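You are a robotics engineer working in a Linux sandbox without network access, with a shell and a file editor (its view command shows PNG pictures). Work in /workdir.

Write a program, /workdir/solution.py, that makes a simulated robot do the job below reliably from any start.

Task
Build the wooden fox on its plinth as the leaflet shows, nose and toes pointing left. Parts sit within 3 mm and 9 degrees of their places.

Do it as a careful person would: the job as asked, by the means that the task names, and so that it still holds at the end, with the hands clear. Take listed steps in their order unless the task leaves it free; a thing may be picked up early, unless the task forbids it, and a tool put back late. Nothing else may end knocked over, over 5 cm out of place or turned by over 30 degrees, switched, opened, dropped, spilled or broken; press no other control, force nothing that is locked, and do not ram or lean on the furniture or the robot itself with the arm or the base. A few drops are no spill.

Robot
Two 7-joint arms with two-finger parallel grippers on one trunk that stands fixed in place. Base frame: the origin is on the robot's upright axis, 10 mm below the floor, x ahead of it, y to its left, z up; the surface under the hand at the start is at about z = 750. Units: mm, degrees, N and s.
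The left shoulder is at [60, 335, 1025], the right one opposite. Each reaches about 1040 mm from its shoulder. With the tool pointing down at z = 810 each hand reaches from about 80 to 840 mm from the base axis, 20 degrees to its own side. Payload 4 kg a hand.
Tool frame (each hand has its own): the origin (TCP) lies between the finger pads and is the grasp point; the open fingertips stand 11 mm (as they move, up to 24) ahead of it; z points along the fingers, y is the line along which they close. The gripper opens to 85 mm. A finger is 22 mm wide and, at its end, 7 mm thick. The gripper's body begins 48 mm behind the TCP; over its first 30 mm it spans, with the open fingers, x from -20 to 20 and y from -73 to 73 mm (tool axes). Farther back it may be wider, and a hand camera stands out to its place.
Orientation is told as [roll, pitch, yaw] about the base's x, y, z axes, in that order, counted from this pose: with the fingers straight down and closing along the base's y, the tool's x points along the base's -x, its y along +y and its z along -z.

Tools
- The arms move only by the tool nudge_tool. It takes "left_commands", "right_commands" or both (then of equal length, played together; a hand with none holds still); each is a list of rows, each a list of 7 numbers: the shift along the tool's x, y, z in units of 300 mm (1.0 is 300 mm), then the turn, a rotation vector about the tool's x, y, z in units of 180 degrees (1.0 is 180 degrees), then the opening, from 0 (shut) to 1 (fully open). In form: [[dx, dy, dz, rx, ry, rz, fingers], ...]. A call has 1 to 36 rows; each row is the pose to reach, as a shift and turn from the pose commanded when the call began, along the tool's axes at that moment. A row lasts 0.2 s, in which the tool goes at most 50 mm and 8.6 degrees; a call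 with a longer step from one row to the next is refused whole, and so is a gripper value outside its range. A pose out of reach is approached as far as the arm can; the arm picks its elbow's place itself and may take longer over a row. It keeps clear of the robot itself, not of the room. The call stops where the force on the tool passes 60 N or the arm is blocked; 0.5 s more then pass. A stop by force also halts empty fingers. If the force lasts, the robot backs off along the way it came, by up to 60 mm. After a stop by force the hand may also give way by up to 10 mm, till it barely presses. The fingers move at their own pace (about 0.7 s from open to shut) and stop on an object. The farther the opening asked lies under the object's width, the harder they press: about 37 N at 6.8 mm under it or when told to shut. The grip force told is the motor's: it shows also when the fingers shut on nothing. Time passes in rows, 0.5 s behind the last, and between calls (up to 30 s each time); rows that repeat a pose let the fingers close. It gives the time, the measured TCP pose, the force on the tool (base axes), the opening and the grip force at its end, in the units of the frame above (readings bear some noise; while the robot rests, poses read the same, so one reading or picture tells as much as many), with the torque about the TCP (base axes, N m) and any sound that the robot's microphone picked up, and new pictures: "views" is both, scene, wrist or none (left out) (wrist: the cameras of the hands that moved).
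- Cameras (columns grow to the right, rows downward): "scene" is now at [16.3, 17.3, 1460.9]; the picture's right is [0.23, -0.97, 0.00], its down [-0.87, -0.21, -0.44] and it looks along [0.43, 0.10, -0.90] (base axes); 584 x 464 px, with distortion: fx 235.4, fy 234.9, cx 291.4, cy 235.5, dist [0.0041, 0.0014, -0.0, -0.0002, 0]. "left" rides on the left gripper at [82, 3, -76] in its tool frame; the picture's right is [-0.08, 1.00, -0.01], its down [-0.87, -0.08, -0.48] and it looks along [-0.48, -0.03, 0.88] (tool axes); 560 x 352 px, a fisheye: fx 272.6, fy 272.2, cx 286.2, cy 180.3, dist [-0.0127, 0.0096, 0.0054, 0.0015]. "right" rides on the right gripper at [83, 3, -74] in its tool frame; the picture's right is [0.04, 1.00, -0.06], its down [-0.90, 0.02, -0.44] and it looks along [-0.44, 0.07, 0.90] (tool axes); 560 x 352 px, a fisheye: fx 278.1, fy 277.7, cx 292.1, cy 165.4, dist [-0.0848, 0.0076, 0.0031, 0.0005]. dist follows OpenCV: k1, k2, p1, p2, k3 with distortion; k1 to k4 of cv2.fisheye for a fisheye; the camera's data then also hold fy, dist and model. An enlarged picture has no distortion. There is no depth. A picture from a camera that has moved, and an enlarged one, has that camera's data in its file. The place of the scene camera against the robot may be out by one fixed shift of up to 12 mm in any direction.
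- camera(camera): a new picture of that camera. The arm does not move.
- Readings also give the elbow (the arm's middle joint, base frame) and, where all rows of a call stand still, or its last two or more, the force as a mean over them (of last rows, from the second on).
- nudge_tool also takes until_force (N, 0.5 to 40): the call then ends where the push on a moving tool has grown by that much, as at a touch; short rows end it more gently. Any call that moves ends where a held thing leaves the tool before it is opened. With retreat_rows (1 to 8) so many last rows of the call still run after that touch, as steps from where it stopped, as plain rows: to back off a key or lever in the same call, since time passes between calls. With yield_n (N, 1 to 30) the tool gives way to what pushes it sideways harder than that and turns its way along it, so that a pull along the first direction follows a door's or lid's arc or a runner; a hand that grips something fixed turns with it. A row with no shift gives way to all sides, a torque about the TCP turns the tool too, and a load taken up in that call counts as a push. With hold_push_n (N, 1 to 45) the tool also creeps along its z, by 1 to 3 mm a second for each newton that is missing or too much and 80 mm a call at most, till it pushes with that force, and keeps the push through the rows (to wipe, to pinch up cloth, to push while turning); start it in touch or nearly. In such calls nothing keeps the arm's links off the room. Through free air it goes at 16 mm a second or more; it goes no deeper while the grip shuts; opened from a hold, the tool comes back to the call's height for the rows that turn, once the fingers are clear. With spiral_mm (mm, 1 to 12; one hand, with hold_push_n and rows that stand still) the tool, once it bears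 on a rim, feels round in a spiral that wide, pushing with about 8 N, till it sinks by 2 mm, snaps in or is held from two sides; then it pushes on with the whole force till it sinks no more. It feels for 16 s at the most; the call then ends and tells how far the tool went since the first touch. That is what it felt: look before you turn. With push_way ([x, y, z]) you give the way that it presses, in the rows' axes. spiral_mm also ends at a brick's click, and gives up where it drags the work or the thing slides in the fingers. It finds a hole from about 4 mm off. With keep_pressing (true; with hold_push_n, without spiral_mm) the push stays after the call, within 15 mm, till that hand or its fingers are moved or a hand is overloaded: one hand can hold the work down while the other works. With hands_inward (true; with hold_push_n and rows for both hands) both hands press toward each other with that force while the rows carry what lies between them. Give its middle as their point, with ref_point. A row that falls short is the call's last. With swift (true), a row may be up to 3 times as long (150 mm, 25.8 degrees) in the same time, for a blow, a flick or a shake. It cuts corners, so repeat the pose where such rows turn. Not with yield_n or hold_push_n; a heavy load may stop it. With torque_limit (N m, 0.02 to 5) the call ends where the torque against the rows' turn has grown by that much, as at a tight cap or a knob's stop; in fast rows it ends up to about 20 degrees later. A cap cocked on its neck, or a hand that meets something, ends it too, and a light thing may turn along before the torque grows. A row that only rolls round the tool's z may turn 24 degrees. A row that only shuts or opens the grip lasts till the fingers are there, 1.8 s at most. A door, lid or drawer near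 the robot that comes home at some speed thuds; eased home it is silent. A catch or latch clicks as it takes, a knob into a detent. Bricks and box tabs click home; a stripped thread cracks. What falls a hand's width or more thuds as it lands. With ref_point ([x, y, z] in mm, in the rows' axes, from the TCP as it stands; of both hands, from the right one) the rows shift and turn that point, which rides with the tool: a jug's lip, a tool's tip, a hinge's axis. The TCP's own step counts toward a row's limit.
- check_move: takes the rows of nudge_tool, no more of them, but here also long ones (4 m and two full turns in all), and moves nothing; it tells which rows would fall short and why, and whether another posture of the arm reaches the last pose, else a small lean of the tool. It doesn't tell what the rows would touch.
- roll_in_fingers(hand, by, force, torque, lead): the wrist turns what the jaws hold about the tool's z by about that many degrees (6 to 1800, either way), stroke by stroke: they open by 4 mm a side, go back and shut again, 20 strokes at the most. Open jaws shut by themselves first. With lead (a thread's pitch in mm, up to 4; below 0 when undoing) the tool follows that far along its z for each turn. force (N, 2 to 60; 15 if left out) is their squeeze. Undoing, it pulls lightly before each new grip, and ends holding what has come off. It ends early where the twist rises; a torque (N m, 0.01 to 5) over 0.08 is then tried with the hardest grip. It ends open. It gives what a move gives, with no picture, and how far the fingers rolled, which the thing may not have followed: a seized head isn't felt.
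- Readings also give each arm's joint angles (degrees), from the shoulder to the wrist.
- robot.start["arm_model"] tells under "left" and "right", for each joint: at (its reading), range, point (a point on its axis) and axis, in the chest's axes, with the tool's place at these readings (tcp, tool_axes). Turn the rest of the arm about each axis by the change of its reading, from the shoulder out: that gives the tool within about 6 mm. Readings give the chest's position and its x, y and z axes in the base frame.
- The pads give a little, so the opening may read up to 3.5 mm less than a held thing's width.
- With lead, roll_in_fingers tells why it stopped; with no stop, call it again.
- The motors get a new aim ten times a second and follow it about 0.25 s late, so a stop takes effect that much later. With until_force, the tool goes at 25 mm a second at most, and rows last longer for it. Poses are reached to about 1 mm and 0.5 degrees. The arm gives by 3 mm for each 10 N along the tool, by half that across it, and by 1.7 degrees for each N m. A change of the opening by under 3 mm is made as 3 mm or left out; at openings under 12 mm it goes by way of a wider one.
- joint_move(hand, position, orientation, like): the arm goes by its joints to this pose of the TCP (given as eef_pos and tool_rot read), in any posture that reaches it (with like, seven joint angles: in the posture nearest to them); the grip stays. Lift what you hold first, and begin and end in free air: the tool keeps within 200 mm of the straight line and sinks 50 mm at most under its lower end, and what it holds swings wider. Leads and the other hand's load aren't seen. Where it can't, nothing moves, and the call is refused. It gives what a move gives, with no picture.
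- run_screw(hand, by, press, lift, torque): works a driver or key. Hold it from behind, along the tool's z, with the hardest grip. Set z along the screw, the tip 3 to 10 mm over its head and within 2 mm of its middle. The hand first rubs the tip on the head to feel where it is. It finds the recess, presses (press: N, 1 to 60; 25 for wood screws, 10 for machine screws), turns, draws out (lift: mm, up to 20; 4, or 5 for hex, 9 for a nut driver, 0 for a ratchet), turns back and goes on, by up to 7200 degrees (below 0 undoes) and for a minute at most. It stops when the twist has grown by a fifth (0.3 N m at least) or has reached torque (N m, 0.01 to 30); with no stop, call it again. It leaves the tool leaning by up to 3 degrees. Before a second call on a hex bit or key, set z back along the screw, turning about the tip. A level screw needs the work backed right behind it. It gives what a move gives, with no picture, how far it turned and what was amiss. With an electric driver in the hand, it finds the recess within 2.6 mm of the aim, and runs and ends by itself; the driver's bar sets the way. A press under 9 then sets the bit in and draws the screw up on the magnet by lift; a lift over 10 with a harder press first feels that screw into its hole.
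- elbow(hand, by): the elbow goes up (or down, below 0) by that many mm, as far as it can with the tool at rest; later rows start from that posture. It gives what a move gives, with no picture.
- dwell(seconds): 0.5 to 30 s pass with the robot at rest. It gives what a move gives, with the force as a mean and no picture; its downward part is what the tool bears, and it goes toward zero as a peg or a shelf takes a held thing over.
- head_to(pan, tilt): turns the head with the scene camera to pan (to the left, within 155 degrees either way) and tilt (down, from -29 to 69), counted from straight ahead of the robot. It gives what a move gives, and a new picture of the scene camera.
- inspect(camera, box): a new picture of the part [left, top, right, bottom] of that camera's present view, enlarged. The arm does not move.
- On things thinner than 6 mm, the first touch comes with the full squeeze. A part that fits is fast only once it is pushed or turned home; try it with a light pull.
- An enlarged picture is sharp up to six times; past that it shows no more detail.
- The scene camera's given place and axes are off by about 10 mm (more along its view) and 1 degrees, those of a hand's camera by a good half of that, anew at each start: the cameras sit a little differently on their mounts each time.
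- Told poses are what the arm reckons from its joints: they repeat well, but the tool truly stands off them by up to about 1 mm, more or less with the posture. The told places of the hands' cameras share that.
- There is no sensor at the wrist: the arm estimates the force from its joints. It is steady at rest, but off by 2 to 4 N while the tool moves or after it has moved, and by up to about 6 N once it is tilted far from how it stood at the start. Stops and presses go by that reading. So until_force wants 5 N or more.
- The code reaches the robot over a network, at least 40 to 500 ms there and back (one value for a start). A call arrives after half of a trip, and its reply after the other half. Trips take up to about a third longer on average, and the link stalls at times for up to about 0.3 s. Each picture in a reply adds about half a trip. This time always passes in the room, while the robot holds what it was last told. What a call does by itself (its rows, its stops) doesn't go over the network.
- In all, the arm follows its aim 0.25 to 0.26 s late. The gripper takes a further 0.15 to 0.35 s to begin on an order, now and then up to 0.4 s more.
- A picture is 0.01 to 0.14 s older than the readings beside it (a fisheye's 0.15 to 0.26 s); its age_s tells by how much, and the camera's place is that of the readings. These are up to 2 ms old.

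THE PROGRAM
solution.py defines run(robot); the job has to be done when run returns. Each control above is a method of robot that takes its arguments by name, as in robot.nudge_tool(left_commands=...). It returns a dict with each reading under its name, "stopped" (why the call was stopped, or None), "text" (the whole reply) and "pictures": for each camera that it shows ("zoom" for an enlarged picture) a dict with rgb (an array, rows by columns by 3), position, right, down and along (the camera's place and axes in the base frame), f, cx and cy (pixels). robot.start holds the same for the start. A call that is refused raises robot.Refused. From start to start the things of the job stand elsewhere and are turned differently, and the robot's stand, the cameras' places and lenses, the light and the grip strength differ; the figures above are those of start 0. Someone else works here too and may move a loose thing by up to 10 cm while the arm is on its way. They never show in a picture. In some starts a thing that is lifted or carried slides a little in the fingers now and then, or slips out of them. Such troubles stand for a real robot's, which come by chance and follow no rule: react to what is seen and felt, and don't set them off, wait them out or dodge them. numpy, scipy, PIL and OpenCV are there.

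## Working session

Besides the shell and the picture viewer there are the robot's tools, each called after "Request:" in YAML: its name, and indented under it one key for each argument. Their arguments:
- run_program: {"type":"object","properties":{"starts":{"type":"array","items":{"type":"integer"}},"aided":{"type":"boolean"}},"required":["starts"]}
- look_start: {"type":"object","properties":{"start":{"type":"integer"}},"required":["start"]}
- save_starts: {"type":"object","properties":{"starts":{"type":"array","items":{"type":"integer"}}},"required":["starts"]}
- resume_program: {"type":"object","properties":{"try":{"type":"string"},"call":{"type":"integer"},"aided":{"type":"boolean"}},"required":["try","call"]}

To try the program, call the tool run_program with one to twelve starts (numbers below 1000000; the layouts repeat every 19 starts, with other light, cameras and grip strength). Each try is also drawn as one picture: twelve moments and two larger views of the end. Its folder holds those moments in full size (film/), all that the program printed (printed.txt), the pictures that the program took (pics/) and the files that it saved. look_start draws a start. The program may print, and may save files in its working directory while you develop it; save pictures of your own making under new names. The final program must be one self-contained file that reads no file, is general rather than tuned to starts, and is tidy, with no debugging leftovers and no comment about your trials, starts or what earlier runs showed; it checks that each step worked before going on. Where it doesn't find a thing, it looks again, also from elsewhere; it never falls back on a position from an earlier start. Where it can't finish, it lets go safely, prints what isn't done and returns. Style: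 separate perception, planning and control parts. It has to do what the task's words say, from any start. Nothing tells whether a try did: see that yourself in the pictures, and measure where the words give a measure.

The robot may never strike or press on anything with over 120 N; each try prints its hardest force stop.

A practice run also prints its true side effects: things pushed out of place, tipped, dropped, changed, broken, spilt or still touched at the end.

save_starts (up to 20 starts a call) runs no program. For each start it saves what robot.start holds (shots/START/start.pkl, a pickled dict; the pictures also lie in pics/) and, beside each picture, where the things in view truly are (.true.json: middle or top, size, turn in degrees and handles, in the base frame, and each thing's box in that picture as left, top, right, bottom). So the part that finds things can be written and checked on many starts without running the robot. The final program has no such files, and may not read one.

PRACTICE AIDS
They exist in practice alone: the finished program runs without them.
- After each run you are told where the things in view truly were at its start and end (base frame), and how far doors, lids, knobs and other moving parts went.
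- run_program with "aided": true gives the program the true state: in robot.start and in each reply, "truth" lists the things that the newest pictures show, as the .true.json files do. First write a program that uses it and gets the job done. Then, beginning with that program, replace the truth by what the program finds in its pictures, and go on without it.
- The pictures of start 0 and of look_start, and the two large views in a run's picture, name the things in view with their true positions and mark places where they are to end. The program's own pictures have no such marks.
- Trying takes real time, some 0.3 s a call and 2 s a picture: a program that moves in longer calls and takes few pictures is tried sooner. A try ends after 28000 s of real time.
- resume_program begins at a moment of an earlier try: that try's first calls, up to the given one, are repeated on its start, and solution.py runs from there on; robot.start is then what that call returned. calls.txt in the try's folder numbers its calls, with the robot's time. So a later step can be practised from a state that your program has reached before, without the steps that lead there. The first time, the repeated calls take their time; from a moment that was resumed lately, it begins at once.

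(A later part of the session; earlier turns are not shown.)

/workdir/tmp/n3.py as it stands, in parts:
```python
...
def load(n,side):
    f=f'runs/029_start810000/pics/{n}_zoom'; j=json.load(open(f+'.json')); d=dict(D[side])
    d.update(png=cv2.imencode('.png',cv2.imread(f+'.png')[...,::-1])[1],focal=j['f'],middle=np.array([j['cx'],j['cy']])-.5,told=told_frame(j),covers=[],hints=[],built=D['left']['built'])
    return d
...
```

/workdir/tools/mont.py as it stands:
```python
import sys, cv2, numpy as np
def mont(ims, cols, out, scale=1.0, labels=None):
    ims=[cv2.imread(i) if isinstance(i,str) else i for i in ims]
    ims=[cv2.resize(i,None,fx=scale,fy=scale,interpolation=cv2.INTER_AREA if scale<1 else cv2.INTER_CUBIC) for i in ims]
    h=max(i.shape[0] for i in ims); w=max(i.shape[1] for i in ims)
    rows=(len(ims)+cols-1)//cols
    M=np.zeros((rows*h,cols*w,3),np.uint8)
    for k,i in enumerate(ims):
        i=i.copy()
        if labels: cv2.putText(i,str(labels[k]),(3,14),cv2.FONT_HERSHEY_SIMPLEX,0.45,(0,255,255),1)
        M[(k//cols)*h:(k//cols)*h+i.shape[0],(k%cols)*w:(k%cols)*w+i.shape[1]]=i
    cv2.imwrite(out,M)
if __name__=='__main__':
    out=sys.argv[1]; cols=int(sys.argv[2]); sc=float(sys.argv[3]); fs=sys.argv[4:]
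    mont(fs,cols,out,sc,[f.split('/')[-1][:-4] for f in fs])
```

Request:
run_program:
  starts: [940000,940006,940007,940008,940009,940010,940011,940012,940013,940014,940015,940016]
  aided: false

```text
start 940000: the program ran to its end; ended at 1139 s after 600 calls; force stops 0; side effects: none; picture: runs/035_start940000/film.png
truly, at the start (base frame, mm): black paw middle [522.0, -115.0, 767.0], turned -42.0 degrees; black paw middle [577.0, 123.0, 767.0], turned -8.0 degrees; black paw middle [518.0, -233.0, 767.0], turned 9.0 degrees; black paw middle [414.0, -57.0, 767.0], turned 18.0 degrees; foreleg block middle [414.0, 113.0, 769.0], turned 132.0 degrees; foreleg block middle [413.0, 373.0, 769.0], turned 92.0 degrees; thigh block middle [631.0, -282.0, 769.0], turned -31.0 degrees; thigh block middle [518.0, 146.0, 769.0], turned -35.0 degrees; chest block middle [544.0, 343.0, 767.0], turned -63.0 degrees; haunch block middle [640.0, 362.0, 767.0], turned -166.0 degrees; back block middle [730.0, 189.0, 760.0], turned -116.0 degrees; neck block middle [613.0, 429.0, 758.0], turned 5.0 degrees; fox head middle [509.0, -304.0, 769.0], turned 112.0 degrees; fox ear middle [453.0, 319.0, 767.0], turned 177.0 degrees; fox ear middle [437.0, -324.0, 767.0], turned -75.0 degrees; tail block middle [572.0, -177.0, 774.0], turned -145.0 degrees
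truly, at the end (base frame, mm): black paw middle [605.0, -20.0, 786.0], turned -94.0 degrees; black paw middle [570.0, -18.0, 786.0], turned -94.0 degrees; black paw middle [576.0, 58.0, 786.0], turned -94.0 degrees; black paw middle [610.0, 56.0, 786.0], turned -94.0 degrees; foreleg block middle [576.0, 53.0, 811.0], turned -94.0 degrees; foreleg block middle [610.0, 51.0, 811.0], turned 86.0 degrees; thigh block middle [570.0, -20.0, 811.0], turned -94.0 degrees; thigh block middle [605.0, -23.0, 811.0], turned -94.0 degrees; chest block middle [593.0, 46.0, 835.0], turned -94.0 degrees; haunch block middle [588.0, -18.0, 835.0], turned -94.0 degrees; back block middle [590.0, 12.0, 852.0], turned -94.0 degrees; neck block middle [594.0, 64.0, 858.0], turned -94.0 degrees; fox head middle [595.0, 79.0, 883.0], turned -94.0 degrees; fox ear middle [607.0, 65.0, 908.0], turned 86.0 degrees; fox ear middle [582.0, 67.0, 908.0], turned 86.0 degrees; tail block middle [587.0, -39.0, 866.0], turned -93.0 degrees
built 17 t 1137.1 wall 1277

start 940006: the program ran to its end; ended at 844 s after 522 calls; force stops 0; side effects: none; picture: runs/035_start940006/film.png
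truly, at the start (base frame, mm): black paw middle [346.0, -57.0, 773.0], turned 174.0 degrees; black paw middle [355.0, 143.0, 773.0], turned 83.0 degrees; black paw middle [468.0, -150.0, 773.0], turned -28.0 degrees; black paw middle [322.0, -102.0, 773.0], turned 135.0 degrees; foreleg block middle [385.0, 366.0, 775.0], turned 68.0 degrees; foreleg block middle [334.0, 295.0, 775.0], turned -75.0 degrees; thigh block middle [566.0, -254.0, 775.0], turned -23.0 degrees; thigh block middle [320.0, 36.0, 775.0], turned 94.0 degrees; chest block middle [507.0, 398.0, 773.0], turned -150.0 degrees; haunch block middle [627.0, 67.0, 773.0], turned -56.0 degrees; back block middle [597.0, 313.0, 767.0], turned -125.0 degrees; neck block middle [542.0, -209.0, 773.0], turned -120.0 degrees; fox head middle [427.0, -297.0, 775.0], turned 155.0 degrees; fox ear middle [512.0, 276.0, 773.0], turned 79.0 degrees; fox ear middle [469.0, -348.0, 773.0], turned 110.0 degrees; tail block middle [411.0, 104.0, 780.0], turned -78.0 degrees
truly, at the end (base frame, mm): black paw middle [498.0, 49.0, 791.0], turned -91.0 degrees; black paw middle [497.0, -25.0, 791.0], turned -91.0 degrees; black paw middle [531.0, 48.0, 791.0], turned -91.0 degrees; black paw middle [530.0, -26.0, 791.0], turned -91.0 degrees; foreleg block middle [498.0, 45.0, 815.0], turned 89.0 degrees; foreleg block middle [531.0, 44.0, 815.0], turned -91.0 degrees; thigh block middle [497.0, -27.0, 815.0], turned -91.0 degrees; thigh block middle [530.0, -28.0, 815.0], turned -91.0 degrees; chest block middle [515.0, 39.0, 839.0], turned -91.0 degrees; haunch block middle [514.0, -25.0, 839.0], turned -91.0 degrees; back block middle [514.0, 5.0, 855.0], turned -91.0 degrees; neck block middle [516.0,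 56.0, 861.0], turned -91.0 degrees; fox head middle [516.0, 71.0, 886.0], turned -90.0 degrees; fox ear middle [504.0, 58.0, 910.0], turned 90.0 degrees; fox ear middle [528.0, 58.0, 910.0], turned -90.0 degrees; tail block middle [514.0, -45.0, 869.0], turned -91.0 degrees
built 17 t 843.6 wall 957

start 940007: the program ran to its end; ended at 849 s after 528 calls; force stops 0; side effects: none; picture: runs/035_start940007/film.png
truly, at the start (base frame, mm): black paw middle [600.0, -28.0, 765.0], turned -52.0 degrees; black paw middle [663.0, 293.0, 765.0], turned -131.0 degrees; black paw middle [475.0, 180.0, 765.0], turned -162.0 degrees; black paw middle [490.0, 18.0, 765.0], turned 136.0 degrees; foreleg block middle [615.0, 383.0, 767.0], turned 27.0 degrees; foreleg block middle [441.0, 255.0, 767.0], turned -119.0 degrees; thigh block middle [669.0, -231.0, 767.0], turned -117.0 degrees; thigh block middle [466.0, -323.0, 758.0], turned -61.0 degrees; chest block middle [500.0, 493.0, 761.0], turned -84.0 degrees; haunch block middle [557.0, -188.0, 765.0], turned 90.0 degrees; back block middle [754.0, 341.0, 759.0], turned 123.0 degrees; neck block middle [644.0, 235.0, 765.0], turned 105.0 degrees; fox head middle [744.0, 234.0, 767.0], turned -35.0 degrees; fox ear middle [680.0, 335.0, 765.0], turned 74.0 degrees; fox ear middle [772.0, -221.0, 765.0], turned 49.0 degrees; tail block middle [691.0, -107.0, 772.0], turned -99.0 degrees
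truly, at the end (base frame, mm): black paw middle [680.0, 72.0, 783.0], turned -88.0 degrees; black paw middle [676.0, 146.0, 783.0], turned -88.0 degrees; black paw middle [643.0, 144.0, 783.0], turned -88.0 degrees; black paw middle [646.0, 70.0, 783.0], turned -88.0 degrees; foreleg block middle [677.0, 141.0, 807.0], turned 92.0 degrees; foreleg block middle [643.0, 140.0, 807.0], turned -88.0 degrees; thigh block middle [680.0, 70.0, 807.0], turned -88.0 degrees; thigh block middle [647.0, 68.0, 807.0], turned -87.0 degrees; chest block middle [661.0, 135.0, 831.0], turned -88.0 degrees; haunch block middle [663.0, 72.0, 831.0], turned -87.0 degrees; back block middle [662.0, 102.0, 848.0], turned -88.0 degrees; neck block middle [660.0, 152.0, 854.0], turned -88.0 degrees; fox head middle [660.0, 167.0, 878.0], turned -88.0 degrees; fox ear middle [672.0, 154.0, 902.0], turned 93.0 degrees; fox ear middle [648.0, 154.0, 902.0], turned 92.0 degrees; tail block middle [665.0, 52.0, 861.0], turned -87.0 degrees
built 17 t 847.9 wall 1005

start 940008: the program ran to its end; ended at 2758 s after 1460 calls; force stops 0; side effects: fox neck on the floor; picture: runs/035_start940008/film.png
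truly, at the start (base frame, mm): black paw middle [483.0, 142.0, 757.0], turned -128.0 degrees; black paw middle [362.0, 391.0, 757.0], turned 3.0 degrees; black paw middle [329.0, -50.0, 757.0], turned -169.0 degrees; black paw middle [464.0, -222.0, 757.0], turned -35.0 degrees; foreleg block middle [390.0, 168.0, 759.0], turned -36.0 degrees; foreleg block middle [512.0, -135.0, 759.0], turned 83.0 degrees; thigh block middle [514.0, -225.0, 759.0], turned -1.0 degrees; thigh block middle [468.0, -128.0, 759.0], turned -50.0 degrees; chest block middle [350.0, 87.0, 757.0], turned 75.0 degrees; haunch block middle [566.0, 376.0, 757.0], turned -107.0 degrees; back block middle [536.0, 233.0, 750.0], turned 55.0 degrees; neck block middle [311.0, 363.0, 757.0], turned 1.0 degrees; fox head middle [635.0, -302.0, 759.0], turned -125.0 degrees; fox ear middle [408.0, 312.0, 757.0], turned 154.0 degrees; fox ear middle [438.0, -266.0, 757.0], turned -164.0 degrees; tail block middle [560.0, -188.0, 766.0], turned -37.0 degrees
truly, at the end (base frame, mm): black paw middle [500.0, 67.0, 778.0], turned -85.0 degrees; black paw middle [538.0, 70.0, 778.0], turned -85.0 degrees; black paw middle [507.0, -18.0, 778.0], turned -85.0 degrees; black paw middle [545.0, -15.0, 778.0], turned -85.0 degrees; foreleg block middle [539.0, 65.0, 806.0], turned -85.0 degrees; foreleg block middle [501.0, 61.0, 806.0], turned 95.0 degrees; thigh block middle [508.0, -21.0, 806.0], turned -85.0 degrees; thigh block middle [546.0, -17.0, 806.0], turned -85.0 degrees; chest block middle [521.0, 56.0, 833.0], turned -85.0 degrees; haunch block middle [527.0, -16.0, 833.0], turned -85.0 degrees; back block middle [524.0, 18.0, 852.0], turned -85.0 degrees; neck block middle [517.0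, 601.0, 7.0], turned -9.0 degrees; fox head middle [635.0, -302.0, 759.0], turned -125.0 degrees; fox ear middle [409.0, 312.0, 757.0], turned 154.0 degrees; fox ear middle [438.0, -266.0, 757.0], turned -164.0 degrees; tail block middle [560.0, -188.0, 766.0], turned -37.0 degrees
built 11 t 2756.7 wall 2529

start 940009: the program ran to its end; ended at 924 s after 569 calls; force stops 0; side effects: none; picture: runs/035_start940009/film.png
truly, at the start (base frame, mm): black paw middle [462.0, 354.0, 765.0], turned -37.0 degrees; black paw middle [339.0, 95.0, 765.0], turned 47.0 degrees; black paw middle [420.0, 159.0, 765.0], turned -71.0 degrees; black paw middle [531.0, -114.0, 765.0], turned -29.0 degrees; foreleg block middle [399.0, 266.0, 767.0], turned 132.0 degrees; foreleg block middle [343.0, 145.0, 767.0], turned 40.0 degrees; thigh block middle [527.0, -326.0, 767.0], turned -111.0 degrees; thigh block middle [377.0, -121.0, 767.0], turned 169.0 degrees; chest block middle [418.0, -374.0, 765.0], turned -43.0 degrees; haunch block middle [326.0, 323.0, 765.0], turned -57.0 degrees; back block middle [668.0, 51.0, 758.0], turned 129.0 degrees; neck block middle [352.0, 239.0, 765.0], turned -158.0 degrees; fox head middle [573.0, 413.0, 767.0], turned -118.0 degrees; fox ear middle [503.0, 143.0, 765.0], turned 32.0 degrees; fox ear middle [600.0, -317.0, 765.0], turned -102.0 degrees; tail block middle [567.0, -189.0, 773.0], turned -112.0 degrees
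truly, at the end (base frame, mm): black paw middle [568.0, 59.0, 785.0], turned -85.0 degrees; black paw middle [539.0, -26.0, 785.0], turned -85.0 degrees; black paw middle [575.0, -23.0, 785.0], turned -85.0 degrees; black paw middle [532.0, 55.0, 785.0], turned -85.0 degrees; foreleg block middle [532.0, 50.0, 811.0], turned 95.0 degrees; foreleg block middle [569.0, 54.0, 811.0], turned -85.0 degrees; thigh block middle [576.0, -25.0, 811.0], turned -85.0 degrees; thigh block middle [539.0, -29.0, 811.0], turned -85.0 degrees; chest block middle [551.0, 46.0, 838.0], turned -85.0 degrees; haunch block middle [557.0, -23.0, 838.0], turned -85.0 degrees; back block middle [554.0, 9.0, 855.0], turned -85.0 degrees; neck block middle [550.0, 65.0, 862.0], turned -85.0 degrees; fox head middle [549.0, 81.0, 888.0], turned -85.0 degrees; fox ear middle [537.0, 66.0, 915.0], turned -85.0 degrees; fox ear middle [563.0, 68.0, 915.0], turned -85.0 degrees; tail block middle [559.0, -45.0, 870.0], turned -85.0 degrees
built 17 t 923.4 wall 1067

start 940010: the program ran to its end; ended at 829 s after 555 calls; force stops 0; side effects: none; picture: runs/035_start940010/film.png
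truly, at the start (base frame, mm): black paw middle [425.0, 350.0, 756.0], turned 150.0 degrees; black paw middle [403.0, 424.0, 756.0], turned -104.0 degrees; black paw middle [431.0, -54.0, 756.0], turned 138.0 degrees; black paw middle [388.0, -28.0, 756.0], turned -166.0 degrees; foreleg block middle [483.0, 421.0, 758.0], turned 49.0 degrees; foreleg block middle [428.0, 302.0, 758.0], turned -107.0 degrees; thigh block middle [565.0, -269.0, 758.0], turned 32.0 degrees; thigh block middle [431.0, -231.0, 758.0], turned -105.0 degrees; chest block middle [377.0, 190.0, 755.0], turned -87.0 degrees; haunch block middle [576.0, -341.0, 756.0], turned 138.0 degrees; back block middle [647.0, 218.0, 750.0], turned -66.0 degrees; neck block middle [496.0, 359.0, 756.0], turned -137.0 degrees; fox head middle [645.0, 376.0, 758.0], turned -130.0 degrees; fox ear middle [428.0, 76.0, 756.0], turned 112.0 degrees; fox ear middle [501.0, -331.0, 756.0], turned 108.0 degrees; tail block middle [583.0, -165.0, 764.0], turned -123.0 degrees
truly, at the end (base frame, mm): black paw middle [569.0, 68.0, 776.0], turned -94.0 degrees; black paw middle [606.0, 65.0, 776.0], turned -94.0 degrees; black paw middle [600.0, -15.0, 776.0], turned -94.0 degrees; black paw middle [564.0, -13.0, 776.0], turned -94.0 degrees; foreleg block middle [569.0, 63.0, 802.0], turned -94.0 degrees; foreleg block middle [606.0, 60.0, 802.0], turned -94.0 degrees; thigh block middle [600.0, -18.0, 802.0], turned -94.0 degrees; thigh block middle [564.0, -16.0, 802.0], turned -94.0 degrees; chest block middle [587.0, 55.0, 828.0], turned -94.0 degrees; haunch block middle [582.0, -13.0, 828.0], turned -94.0 degrees; back block middle [585.0, 19.0, 846.0], turned -94.0 degrees; neck block middle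 [589.0, 73.0, 852.0], turned -94.0 degrees; fox head middle [590.0, 89.0, 879.0], turned -94.0 degrees; fox ear middle [576.0, 77.0, 905.0], turned -94.0 degrees; fox ear middle [602.0, 75.0, 905.0], turned -94.0 degrees; tail block middle [581.0, -35.0, 861.0], turned -94.0 degrees
built 17 t 828.7 wall 972

start 940011: the program ran to its end; ended at 921 s after 643 calls; force stops 0; side effects: none; picture: runs/035_start940011/film.png
truly, at the start (base frame, mm): black paw middle [401.0, -6.0, 774.0], turned 125.0 degrees; black paw middle [375.0, -144.0, 774.0], turned 25.0 degrees; black paw middle [495.0, -152.0, 774.0], turned 27.0 degrees; black paw middle [377.0, -240.0, 774.0], turned -145.0 degrees; foreleg block middle [327.0, 249.0, 776.0], turned 86.0 degrees; foreleg block middle [353.0, -8.0, 776.0], turned -120.0 degrees; thigh block middle [422.0, -392.0, 776.0], turned 120.0 degrees; thigh block middle [600.0, -424.0, 776.0], turned 116.0 degrees; chest block middle [542.0, 363.0, 771.0], turned 95.0 degrees; haunch block middle [592.0, -316.0, 774.0], turned 93.0 degrees; back block middle [621.0, 196.0, 767.0], turned 30.0 degrees; neck block middle [476.0, 233.0, 774.0], turned 86.0 degrees; fox head middle [668.0, 130.0, 776.0], turned -169.0 degrees; fox ear middle [447.0, 120.0, 774.0], turned -16.0 degrees; fox ear middle [590.0, -383.0, 774.0], turned -166.0 degrees; tail block middle [619.0, -246.0, 782.0], turned -24.0 degrees
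truly, at the end (base frame, mm): black paw middle [553.0, -81.0, 795.0], turned -85.0 degrees; black paw middle [591.0, -78.0, 795.0], turned -85.0 degrees; black paw middle [583.0, 6.0, 795.0], turned -85.0 degrees; black paw middle [546.0, 2.0, 795.0], turned -85.0 degrees; foreleg block middle [546.0, -3.0, 822.0], turned 95.0 degrees; foreleg block middle [584.0, 1.0, 822.0], turned 95.0 degrees; thigh block middle [592.0, -80.0, 822.0], turned -85.0 degrees; thigh block middle [554.0, -84.0, 822.0], turned -85.0 degrees; chest block middle [566.0, -8.0, 849.0], turned -85.0 degrees; haunch block middle [572.0, -79.0, 849.0], turned -85.0 degrees; back block middle [569.0, -45.0, 868.0], turned -85.0 degrees; neck block middle [564.0, 12.0, 875.0], turned -85.0 degrees; fox head middle [563.0, 29.0, 902.0], turned -86.0 degrees; fox ear middle [578.0, 16.0, 929.0], turned 95.0 degrees; fox ear middle [550.0, 14.0, 929.0], turned 95.0 degrees; tail block middle [574.0, -101.0, 883.0], turned -84.0 degrees
built 17 t 920.8 wall 1079

start 940012: the program ran to its end; ended at 1278 s after 715 calls; force stops 0; side effects: none; picture: runs/035_start940012/film.png
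truly, at the start (base frame, mm): black paw middle [409.0, 319.0, 758.0], turned -69.0 degrees; black paw middle [426.0, 19.0, 758.0], turned -121.0 degrees; black paw middle [390.0, 20.0, 758.0], turned 78.0 degrees; black paw middle [416.0, -215.0, 758.0], turned 98.0 degrees; foreleg block middle [522.0, 147.0, 760.0], turned 75.0 degrees; foreleg block middle [371.0, 318.0, 760.0], turned -75.0 degrees; thigh block middle [568.0, -287.0, 760.0], turned -80.0 degrees; thigh block middle [391.0, -59.0, 760.0], turned 45.0 degrees; chest block middle [373.0, 154.0, 758.0], turned -128.0 degrees; haunch block middle [641.0, 196.0, 758.0], turned 97.0 degrees; back block middle [685.0, -76.0, 751.0], turned -105.0 degrees; neck block middle [422.0, 229.0, 758.0], turned -157.0 degrees; fox head middle [688.0, -438.0, 760.0], turned 71.0 degrees; fox ear middle [577.0, 177.0, 758.0], turned -22.0 degrees; fox ear middle [680.0, -306.0, 758.0], turned 163.0 degrees; tail block middle [620.0, -237.0, 766.0], turned 113.0 degrees
truly, at the end (base frame, mm): black paw middle [571.0, -90.0, 777.0], turned -87.0 degrees; black paw middle [603.0, -9.0, 777.0], turned -87.0 degrees; black paw middle [567.0, -11.0, 777.0], turned -87.0 degrees; black paw middle [607.0, -88.0, 777.0], turned -87.0 degrees; foreleg block middle [568.0, -15.0, 803.0], turned 93.0 degrees; foreleg block middle [604.0, -14.0, 803.0], turned -87.0 degrees; thigh block middle [607.0, -91.0, 803.0], turned -87.0 degrees; thigh block middle [571.0, -92.0, 803.0], turned -87.0 degrees; chest block middle [586.0, -21.0, 829.0], turned -87.0 degrees; haunch block middle [589.0, -88.0, 829.0], turned -88.0 degrees; back block middle [588.0, -56.0, 847.0], turned -87.0 degrees; neck block middle [586.0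, -2.0, 853.0], turned -87.0 degrees; fox head middle [585.0, 13.0, 879.0], turned -87.0 degrees; fox ear middle [573.0, -1.0, 905.0], turned 93.0 degrees; fox ear middle [599.0, 1.0, 905.0], turned 93.0 degrees; tail block middle [590.0, -110.0, 861.0], turned -87.0 degrees
built 17 t 1276.5 wall 1348

start 940013: the program ran to its end; ended at 1128 s after 668 calls; force stops 0; side effects: none; picture: runs/035_start940013/film.png
truly, at the start (base frame, mm): black paw middle [378.0, -26.0, 769.0], turned 70.0 degrees; black paw middle [364.0, 192.0, 769.0], turned 7.0 degrees; black paw middle [479.0, -144.0, 769.0], turned 153.0 degrees; black paw middle [333.0, -102.0, 769.0], turned -91.0 degrees; foreleg block middle [475.0, 355.0, 771.0], turned 72.0 degrees; foreleg block middle [341.0, -160.0, 771.0], turned 52.0 degrees; thigh block middle [505.0, -366.0, 771.0], turned -110.0 degrees; thigh block middle [418.0, -132.0, 771.0], turned -121.0 degrees; chest block middle [632.0, -14.0, 769.0], turned -24.0 degrees; haunch block middle [515.0, 244.0, 769.0], turned 11.0 degrees; back block middle [646.0, 126.0, 763.0], turned 112.0 degrees; neck block middle [453.0, 116.0, 769.0], turned -57.0 degrees; fox head middle [653.0, -299.0, 771.0], turned -129.0 degrees; fox ear middle [304.0, 72.0, 753.0], turned -45.0 degrees; fox ear middle [419.0, -292.0, 769.0], turned 38.0 degrees; tail block middle [565.0, -217.0, 777.0], turned -114.0 degrees
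truly, at the end (base frame, mm): black paw middle [551.0, 23.0, 788.0], turned -90.0 degrees; black paw middle [517.0, -53.0, 788.0], turned -90.0 degrees; black paw middle [551.0, -53.0, 788.0], turned -90.0 degrees; black paw middle [517.0, 23.0, 788.0], turned -90.0 degrees; foreleg block middle [552.0, 19.0, 813.0], turned 90.0 degrees; foreleg block middle [517.0, 19.0, 813.0], turned 90.0 degrees; thigh block middle [517.0, -56.0, 813.0], turned -90.0 degrees; thigh block middle [552.0, -56.0, 813.0], turned -90.0 degrees; chest block middle [535.0, 13.0, 837.0], turned -90.0 degrees; haunch block middle [535.0, -53.0, 837.0], turned -90.0 degrees; back block middle [535.0, -22.0, 854.0], turned 90.0 degrees; neck block middle [535.0, 30.0, 860.0], turned -90.0 degrees; fox head middle [535.0, 45.0, 885.0], turned -90.0 degrees; fox ear middle [523.0, 33.0, 910.0], turned -90.0 degrees; fox ear middle [547.0, 32.0, 910.0], turned 90.0 degrees; tail block middle [535.0, -73.0, 868.0], turned -90.0 degrees
built 17 t 1127.1 wall 1270

start 940014: the program ran to its end; ended at 899 s after 592 calls; force stops 0; side effects: none; picture: runs/035_start940014/film.png
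truly, at the start (base frame, mm): black paw middle [532.0, 251.0, 757.0], turned -158.0 degrees; black paw middle [449.0, 182.0, 757.0], turned -105.0 degrees; black paw middle [516.0, -68.0, 757.0], turned 169.0 degrees; black paw middle [528.0, -152.0, 757.0], turned 123.0 degrees; foreleg block middle [429.0, 121.0, 750.0], turned 91.0 degrees; foreleg block middle [516.0, 115.0, 759.0], turned 49.0 degrees; thigh block middle [511.0, -222.0, 759.0], turned 74.0 degrees; thigh block middle [549.0, -124.0, 759.0], turned -14.0 degrees; chest block middle [604.0, 319.0, 757.0], turned -17.0 degrees; haunch block middle [630.0, -256.0, 757.0], turned 53.0 degrees; back block middle [704.0, 300.0, 751.0], turned 51.0 degrees; neck block middle [411.0, 451.0, 757.0], turned 82.0 degrees; fox head middle [735.0, 142.0, 759.0], turned -15.0 degrees; fox ear middle [517.0, 368.0, 757.0], turned -92.0 degrees; fox ear middle [765.0, -132.0, 757.0], turned 177.0 degrees; tail block middle [685.0, -79.0, 765.0], turned -142.0 degrees
truly, at the end (base frame, mm): black paw middle [642.0, 70.0, 776.0], turned -83.0 degrees; black paw middle [634.0, 145.0, 776.0], turned -84.0 degrees; black paw middle [676.0, 74.0, 776.0], turned -84.0 degrees; black paw middle [667.0, 149.0, 776.0], turned -84.0 degrees; foreleg block middle [668.0, 144.0, 800.0], turned -83.0 degrees; foreleg block middle [634.0, 140.0, 800.0], turned -84.0 degrees; thigh block middle [642.0, 68.0, 800.0], turned -84.0 degrees; thigh block middle [676.0, 72.0, 800.0], turned -84.0 degrees; chest block middle [652.0, 137.0, 825.0], turned -83.0 degrees; haunch block middle [659.0, 73.0, 825.0], turned -84.0 degrees; back block middle [656.0, 103.0, 841.0], turned 96.0 degrees; neck block middle [650.0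, 154.0, 847.0], turned -84.0 degrees; fox head middle [649.0, 169.0, 872.0], turned -84.0 degrees; fox ear middle [662.0, 157.0, 896.0], turned 97.0 degrees; fox ear middle [638.0, 155.0, 896.0], turned 97.0 degrees; tail block middle [661.0, 53.0, 855.0], turned -83.0 degrees
built 17 t 898.2 wall 1040

start 940015: the program ran to its end; ended at 1013 s after 612 calls; force stops 0; side effects: none; picture: runs/035_start940015/film.png
truly, at the start (base frame, mm): black paw middle [302.0, 359.0, 763.0], turned -155.0 degrees; black paw middle [317.0, 303.0, 763.0], turned -63.0 degrees; black paw middle [325.0, -78.0, 763.0], turned -158.0 degrees; black paw middle [458.0, -128.0, 763.0], turned 118.0 degrees; foreleg block middle [284.0, 142.0, 756.0], turned -81.0 degrees; foreleg block middle [464.0, 172.0, 765.0], turned -104.0 degrees; thigh block middle [394.0, -329.0, 765.0], turned -64.0 degrees; thigh block middle [331.0, -306.0, 765.0], turned -147.0 degrees; chest block middle [311.0, 32.0, 763.0], turned 20.0 degrees; haunch block middle [471.0, -310.0, 763.0], turned -37.0 degrees; back block middle [569.0, 175.0, 756.0], turned -167.0 degrees; neck block middle [519.0, -192.0, 763.0], turned -160.0 degrees; fox head middle [641.0, 77.0, 759.0], turned 165.0 degrees; fox ear middle [380.0, 84.0, 763.0], turned -142.0 degrees; fox ear middle [438.0, -385.0, 763.0], turned 100.0 degrees; tail block middle [382.0, 274.0, 771.0], turned 91.0 degrees
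truly, at the end (base frame, mm): black paw middle [486.0, 35.0, 782.0], turned -88.0 degrees; black paw middle [525.0, -43.0, 782.0], turned -87.0 degrees; black paw middle [489.0, -45.0, 782.0], turned -87.0 degrees; black paw middle [521.0, 36.0, 782.0], turned -87.0 degrees; foreleg block middle [486.0, 30.0, 808.0], turned -88.0 degrees; foreleg block middle [522.0, 31.0, 808.0], turned 93.0 degrees; thigh block middle [525.0, -46.0, 808.0], turned -87.0 degrees; thigh block middle [489.0, -47.0, 808.0], turned -87.0 degrees; chest block middle [504.0, 24.0, 834.0], turned -88.0 degrees; haunch block middle [507.0, -43.0, 834.0], turned -87.0 degrees; back block middle [506.0, -11.0, 852.0], turned -87.0 degrees; neck block middle [504.0, 43.0, 858.0], turned -88.0 degrees; fox head middle [503.0, 59.0, 884.0], turned -88.0 degrees; fox ear middle [517.0, 46.0, 910.0], turned -87.0 degrees; fox ear middle [491.0, 45.0, 910.0], turned 92.0 degrees; tail block middle [509.0, -65.0, 866.0], turned -87.0 degrees
built 17 t 1011.6 wall 1108

start 940016: the program ran to its end; ended at 1144 s after 771 calls; force stops 0; side effects: none; picture: runs/035_start940016/film.png
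truly, at the start (base frame, mm): black paw middle [420.0, -273.0, 768.0], turned -23.0 degrees; black paw middle [390.0, 251.0, 768.0], turned -163.0 degrees; black paw middle [338.0, -412.0, 768.0], turned -88.0 degrees; black paw middle [390.0, -189.0, 768.0], turned 137.0 degrees; foreleg block middle [383.0, 115.0, 771.0], turned 32.0 degrees; foreleg block middle [438.0, 84.0, 771.0], turned 5.0 degrees; thigh block middle [596.0, -430.0, 771.0], turned -97.0 degrees; thigh block middle [405.0, -344.0, 771.0], turned -175.0 degrees; chest block middle [467.0, -399.0, 768.0], turned 128.0 degrees; haunch block middle [387.0, -118.0, 768.0], turned 0.0 degrees; back block middle [621.0, 145.0, 762.0], turned 0.0 degrees; neck block middle [531.0, 266.0, 768.0], turned -112.0 degrees; fox head middle [667.0, -79.0, 771.0], turned -121.0 degrees; fox ear middle [394.0, -28.0, 768.0], turned -28.0 degrees; fox ear middle [339.0, -477.0, 768.0], turned -158.0 degrees; tail block middle [569.0, -299.0, 777.0], turned -77.0 degrees
truly, at the end (base frame, mm): black paw middle [572.0, -153.0, 790.0], turned -96.0 degrees; black paw middle [542.0, -64.0, 790.0], turned -96.0 degrees; black paw middle [534.0, -149.0, 790.0], turned -96.0 degrees; black paw middle [581.0, -68.0, 790.0], turned -96.0 degrees; foreleg block middle [580.0, -73.0, 817.0], turned 84.0 degrees; foreleg block middle [542.0, -69.0, 817.0], turned 84.0 degrees; thigh block middle [572.0, -156.0, 817.0], turned -96.0 degrees; thigh block middle [534.0, -152.0, 817.0], turned -96.0 degrees; chest block middle [561.0, -78.0, 845.0], turned -96.0 degrees; haunch block middle [553.0, -150.0, 845.0], turned -96.0 degrees; back block middle [557.0, -116.0, 864.0], turned 84.0 degrees; neck block middle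 [563.0, -58.0, 871.0], turned -96.0 degrees; fox head middle [564.0, -42.0, 898.0], turned -96.0 degrees; fox ear middle [577.0, -57.0, 926.0], turned 84.0 degrees; fox ear middle [549.0, -55.0, 926.0], turned -96.0 degrees; tail block middle [551.0, -173.0, 879.0], turned -96.0 degrees
built 17 t 1143.7 wall 1261
```

```bash
cd /workdir && grep -n "TROUBLE" runs/035*/out.txt | grep -v "no neck is" | cut -c10-200; n=$(grep -n "STEP neck" runs/035_start940008/out.txt | head -1 | cut -d: -f1); sed -n "$n,+22p" runs/035_start940008/out.txt | cut -c1-260
```

```text
start940008/out.txt:250:[561 660 #328] TROUBLE the back is not where it was seen
start940008/out.txt:286:[655 743 #379] TROUBLE the left arm did not get through: stopped in row 7 (left hand): the held thing left the tool; the commanded pose is now the measured one
start940008/out.txt:340:[754 855 #438] TROUBLE the left arm did not get through: stopped in row 5 (left hand): the held thing left the tool; the commanded pose is now the measured one
start940011/out.txt:302:[612 717 #430] TROUBLE the left arm did not get through: stopped in row 1 (left hand): the held thing left the tool; the commanded pose is now the measured one
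start940012/out.txt:120:[321 365 #172] TROUBLE the left arm did not get through: stopped in row 13 (left hand): the held thing left the tool; the commanded pose is now the measured one
start940012/out.txt:252:[636 637 #345] TROUBLE the right arm did not get through: stopped in row 10 (right hand): the held thing left the tool; the commanded pose is now the measured one
start940013/out.txt:350:[738 871 #443] TROUBLE the right arm did not get through: stopped in row 3 (right hand): the held thing left the tool; the commanded pose is now the measured one
start940013/out.txt:409:[877 1013 #519] TROUBLE the left arm did not get through: stopped in row 3 (left hand): the held thing left the tool; the commanded pose is now the measured one
start940015/out.txt:275:[608 660 #368] TROUBLE the back is not where it was seen
start940016/out.txt:217:[434 518 #305] TROUBLE the left arm did not get through: stopped in row 6 (left hand): the held thing left the tool; the commanded pose is now the measured one
start940016/out.txt:330:[641 751 #442] TROUBLE the right arm did not get through: stopped in row 5 (right hand): the held thing left the tool; the commanded pose is now the measured one
start940016/out.txt:387:[785 891 #528] TROUBLE no head is to be seen
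[734 835 #427] STEP neck (-10, 0)
[734 836 #427]  plan ('left', 'neck@[313.6 363.6 740.3] yaw 1.1 tilt 0.1 m0.85 p0.95 s1.00', ([ 4., -0., 26., 31., -0., 177.]), (38.2), 52, None)
[741 840 #431]  parts left neck@[314. 363. 740.4] yaw 0.7 tilt 0.0 m0.84 p0.98 s1.00
[741 841 #431]  plan ('left', 'neck@[314. 363. 740.4] yaw 0.7 tilt 0.0 m0.84 p0.98 s1.00', ([ 4., -0., 26., 31., -0., 177.]), (38.2), 52, None)
[746 843 #433]  elbow left [293.1, 392.1, 1369.9] -> [293.1, 392.1, 1369.9]
[746 844 #434]  locate neck@[313.9 363. 740.5] yaw 0.8 tilt 0.0 m0.85 p0.99 s1.00 miss [-0.09 -0.02 0.09 0. 0.01 0.05]
[749 845 #435]  feel [-0.34 -0.13 -0.15] F [-0.9, -0.4, 2.3] q [-13 39 -10 122 11 40 -7]
[752 850 #436]  fingers 0 38.1 23.6 F [-0.8, -0.3, 2.4]
[753 853 #437]  elbow left [317.1, 394.1, 1352.0] -> [317.1, 394.1, 1352.0]
[754 855 #438]  stopped: stopped in row 5 (left hand): the held thing left the tool; the commanded pose is now the measured one
[754 855 #438]  FOLLOW left stopped in row 5 (left hand): the held thing left the tool; [-37.1 46.73 -0. ] [346.9 326.9 834.4] [ -9 31 -16 116 12 52 -1] [-0.7, -1.4, 2.6] 
[754 855 #438] TROUBLE the left arm did not get through: stopped in row 5 (left hand): the held thing left the tool; the commanded pose is now the measured one
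[754 855 #438] STEP neck (-10, 0)
[756 856 #439]  sound ['heard: thud, thud, thud']
[756 856 #439]  fingers 0.0 0.0 15.1 F [-0.4, -0.8, 2.5]
[758 857 #441]  elbow left [232.1, 365.9, 1407.2] -> [232.9, 365.9, 1407.0]
[761 860 #443]  parts left ear@[409.3 311.7 738.1] yaw -25.6 tilt 0.2 m0.72 p0.98 s1.00
[765 864 #445]  parts scene tip@[ 494.1 -309.5 740.6] yaw 162.7 tilt 0.1 m0.70 p1.00 s0.72
[765 867 #446]  parts scene head@[ 626.4 -312.4 740. ] yaw -125.3 tilt 0.2 m0.72 p0.92 s1.00; tip@[ 493.9 -309.8 740.6] yaw 162.3 tilt 0.1 m0.64 p1.00 s0.57
[765 870 #447]  parts scene head@[ 626.3 -312.3 740.4] yaw -125.1 tilt 0.1 m0.76 p0.93 s0.69; tail@[ 555.8 -183. 740. ] yaw -37.1 tilt 0.1 m0.75 p0.94 s1.00; tip@[ 480.6 -300.8 761.2] yaw -165.6 tilt 101.5 m0.73 p0.99 s1.00; ear@[ 438.9 -264.9 740.5] yaw 15.3 
[765 877 #448]  parts scene head@[ 626.4 -312.4 739.9] yaw -125.3 tilt 0.2 m0.72 p0.93 s1.00; tail@[ 555.9 -183.1 739.8] yaw -37.0 tilt 0.2 m0.74 p0.94 s1.00; tip@[ 475.1 -297.1 766.9] yaw -101.6 tilt 130.4 m0.75 p1.00 s0.58; neck@[ 814.9 -123.2 760.9] yaw -17
[765 880 #449]  parts scene tail@[ 555.9 -183.1 740.1] yaw -36.3 tilt 0.2 m0.74 p0.95 s0.87
[765 882 #450]  parts scene 
```

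```bash
cd /workdir/runs/035_start940008 && ls film | tr '\n' ' '; ls pics | grep scene.png | tr '\n' ' '; python3 ../../tools/mont.py /workdir/tmp/a.png 3 0.75 pics/$(ls pics | grep scene.png | sed -n 2p) o0431_find.jpg o0443_find.jpg; sed -n 325,392p ../035_start940016/out.txt | grep -v "parts scene\|elbow" | cut -c1-200 | head -50
```

```text
00_0s.png 01_76s.png 02_132s.png 03_260s.png 04_507s.png 05_700s.png 06_962s.png 07_1190s.png 08_1626s.png 09_2226s.png 10_2470s.png 11_2758s.png 000_scene.png 009_scene.png [636 741 #439]  feel [0.57 0.18 0.02] F [-0.3, 1.7, 0.1] q [ 19 70 -19 39 23 82 26]
[638 746 #440]  fingers 0 55.5 29.8 F [0.0, 1.9, -0.3]
[641 751 #442]  stopped: stopped in row 5 (right hand): the held thing left the tool; the commanded pose is now the measured one
[641 751 #442]  FOLLOW right stopped in row 5 (right hand): the held thing left the tool; [106. 36.9 -6.22] [660.8 -89.6 924.4] [ 23 64 -8 23 12 102 33] [-0.2, -0.1, -0.7] 
[641 751 #442] TROUBLE the right arm did not get through: stopped in row 5 (right hand): the held thing left the tool; the commanded pose is now the measured one
[641 751 #442] STEP head (-14, 0)
[642 752 #443]  fingers 0.0 0.0 24.2 F [-0.2, 0.2, -0.8]
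[646 756 #446]  parts right 
[651 772 #457] SURVEY 4 ['ear', 'ear', 'tail', 'tip']
[651 772 #457] REVIEW
[662 776 #459]  locate plinth@[561.1 -73.2 751.9] yaw -95.8 tilt 0.0 m0.66 p0.96 s1.00 miss [0.66 0.86 0.17 0.01 0.01 0.02]
[662 777 #459]  locate plinth@[561.2 -73.1 752.3] yaw -95.8 tilt 0.2 m0.66 p0.96 s1.00 miss [ 9.88 2.09 3.25 0.1 0.16 -0.27]
[666 779 #461]  locate back@[ 556.8 -116.5 854.8] yaw -95.9 tilt 0.5 m0.69 p0.99 s1.00 miss [ 1.2 -0.01 -0.12 -0.38 -0.01 -0.4 ]
[666 779 #461]  BUILT back [-0.64 0.95 0.48 0.35 0.31 -0.05]
[669 781 #463]  locate neck@[562.6 -61.2 854. ] yaw -95.7 tilt 0.1 m0.94 p1.00 s1.00 miss [0.83 0.65 0.02 0.08 0.03 0.01]
[669 781 #463]  BUILT neck [-0.65 1.08 -0.35 0.03 0.1 0.12]
[673 801 #474] SURVEY 4 ['ear', 'ear', 'tail', 'tip']
[685 803 #476]  parts right ear@[ 338.4 -477.4 751.6] yaw 22.0 tilt 0.0 m0.68 p0.87 s1.00
[688 806 #478]  parts right 
[692 808 #480]  parts right tip@[ 638.2 -409.2 751.8] yaw 157.7 tilt 0.0 m0.85 p0.98 s0.95
[696 812 #482]  parts right ear@[ 338.1 -478. 751.3] yaw 22.1 tilt 0.1 m0.83 p0.87 s1.00
[699 816 #484]  parts right tip@[ 638.5 -409.3 751.9] yaw 158.5 tilt 0.1 m0.75 p0.99 s1.00; tail@[ 566.9 -293. 750.8] yaw -76.8 tilt 0.1 m0.91 p0.93 s1.00
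[703 822 #486]  parts right tip@[ 638.4 -409.8 751.9] yaw 157.7 tilt 0.0 m0.78 p0.99 s1.00
[708 825 #488]  parts right 
[712 828 #490]  parts right tail@[ 566.9 -294. 750.9] yaw -76.9 tilt 0.2 m0.81 p0.96 s1.00
[715 835 #492]  parts right 
[722 840 #494]  parts right ear@[394.3 -29.5 751.6] yaw 153.3 tilt 0.0 m0.72 p0.75 s1.00
[725 844 #496]  parts right 
[729 849 #498]  parts right 
[742 856 #504]  parts left 
[745 858 #506]  parts left 
[748 861 #508]  parts left 
[752 864 #510]  parts left 
[755 869 #512]  parts left 
[759 872 #514]  parts left 
[766 877 #517]  parts right 
[769 880 #519]  parts right 
[772 883 #521]  parts right 
[779 887 #524]  parts left 
[782 889 #526]  parts left 
[785 891 #528]  parts left 
[785 891 #528] TROUBLE no head is to be seen
[785 891 #528] STEP head (-14, 0)
```

View /workdir/tmp/a.png

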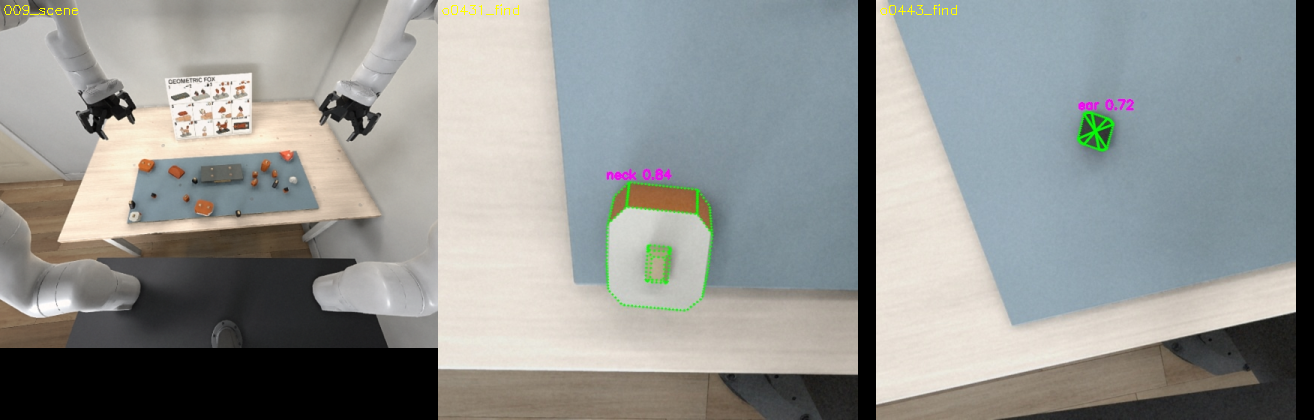

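```bash
cd /workdir/runs/035_start940016 && sed -n 388,440p out.txt | grep -v "parts scene\|elbow\|parts \(left\|right\) $" | grep -i "head\|STEP\|plan" | cut -c1-220 | head -12; python3 - <<'E'
import pickle,numpy as np,sys
np.set_printoptions(precision=1,suppress=True)
f=open('views.pkl','rb'); V=[]
while True:
    try: V.append(pickle.load(f))
    except EOFError: break
b=[v for v in V if v['kind']=='find'][-1]['bench']; print(b['frame'][:3,3],b['half'],b['low'],b['high'])
for v in V:
    if v['kind']=='find' and v['cam'][0]!='scene' and 444<v['n']<600:
        T=v['told']; import cv2
        im=cv2.imdecode(v['png'],1); c=(np.array(im.shape[1::-1])/2-v['middle'])/v['focal']; r=T[:3,:3]@np.r_[c,1]; p=T[:3,3]+r*(752-T[2,3])/r[2]
        print(v['n'],p[:2].round().astype(int),end='; ')
E
```

```text
[785 891 #528] STEP head (-14, 0)
[852 957 #573]  parts right head@[721.8 -72.5 778.2] yaw -41.8 tilt 148.6 m0.64 p0.95 s1.00
[852 958 #573]  plan ('right', 'head@[721.8 -72.5 778.2] yaw -41.8 tilt 148.6 m0.64 p0.95 s1.00', ([-13., -0., 6., 180., 0., 2.]), (55.6), 70, ([626., 79., 776., 20., 116., -12.]))
[858 962 #575]  parts right head@[721.4 -72.3 778.6] yaw -41.6 tilt 148.7 m0.82 p0.94 s1.00
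[858 963 #575]  plan ('right', 'head@[721.4 -72.3 778.6] yaw -41.6 tilt 148.7 m0.82 p0.94 s1.00', ([-13., -0., 6., 180., 0., 2.]), (55.6), 70, ([626., 79., 776., 20., 116., -12.]))
[864 967 #579]  locate head@[721.3 -72.5 778.9] yaw -41.6 tilt 148.9 m0.88 p0.96 s1.00 miss [ 0.24 0.23 -0.22 0.01 -0.12 -0.01]
[881 982 #588]  locate head@[626. 79.7 800.8] yaw 160.3 tilt 117.5 m0.84 p0.91 s0.96 miss [ 0.14 0.55 -0.28 -0.02 -0.03 0.08]
[886 989 #591] STEP head (-14, 0)
[886 990 #591]  plan ('left', 'head@[625.9 79.1 776.1] yaw 160.3 tilt 117.5 m0.00 p0.00 s0.00', ([ -23., -0., 12., 140., 0., -113.]), (55.6), 70, ([642., 77., 761., 32., 27., -96.]))
[900 998 #598]  parts left head@[625.7 80.1 776.4] yaw 160.4 tilt 118.2 m0.86 p0.93 s1.00
[900 998 #598]  plan ('left', 'head@[625.7 80.1 776.4] yaw 160.4 tilt 118.2 m0.86 p0.93 s1.00', ([ -23., 0., 12., -141., 0., 112.]), (55.6), 70, ([642., 77., 761., 32., 27., -96.]))
[904 1002 #600]  locate head@[625.7 80.1 776.6] yaw 160.6 tilt 118.2 m0.79 p0.89 s1.00 miss [-0.09 -0.01 -0.07 -0.1 0.02 -0.11]
[ 511.6 -113.5  751.8] [161.5 386.1] [-202.5 -665.1] [336.5 644.1]
446 [681 -69]; 476 [ 379 -541]; 478 [ 562 -553]; 480 [ 734 -568]; 482 [ 401 -366]; 484 [ 581 -383]; 486 [ 754 -402]; 488 [ 419 -191]; 490 [ 599 -213]; 492 [ 772 -233]; 494 [433 -19]; 496 [612 -41]; 498 [789 -65]; 504 [440 116]; 506 [620 100]; 508 [793  85]; 510 [461 284]; 512 [640 267]; 514 [816 251]; 517 [ 338 -701]; 519 [ 527 -725]; 521 [ 713 -740]; 524 [477 461]; 526 [659 446]; 528 [833 426]; 543 [ 379 -500]; 547 [ 554 -514]; 550 [ 731 -530]; 552 [ 384 -331]; 555 [ 563 -348]; 558 [ 742 -365]; 561 [ 388 -166]; 565 [ 570 -182]; 567 [ 748 -201]; 570 [393  -6]; 573 [578 -21]; 575 [717 -60]; 598 [652  63]; 
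```

```bash
cd /workdir/runs/035_start940016 && python3 ../../tools/mont.py /workdir/tmp/a.png 4 0.55 o0446_find.jpg o0496_find.jpg o0498_find.jpg o0573_find.jpg o0451_find.jpg o0452_find.jpg o0575_find.jpg
```

```text
(no output)
```

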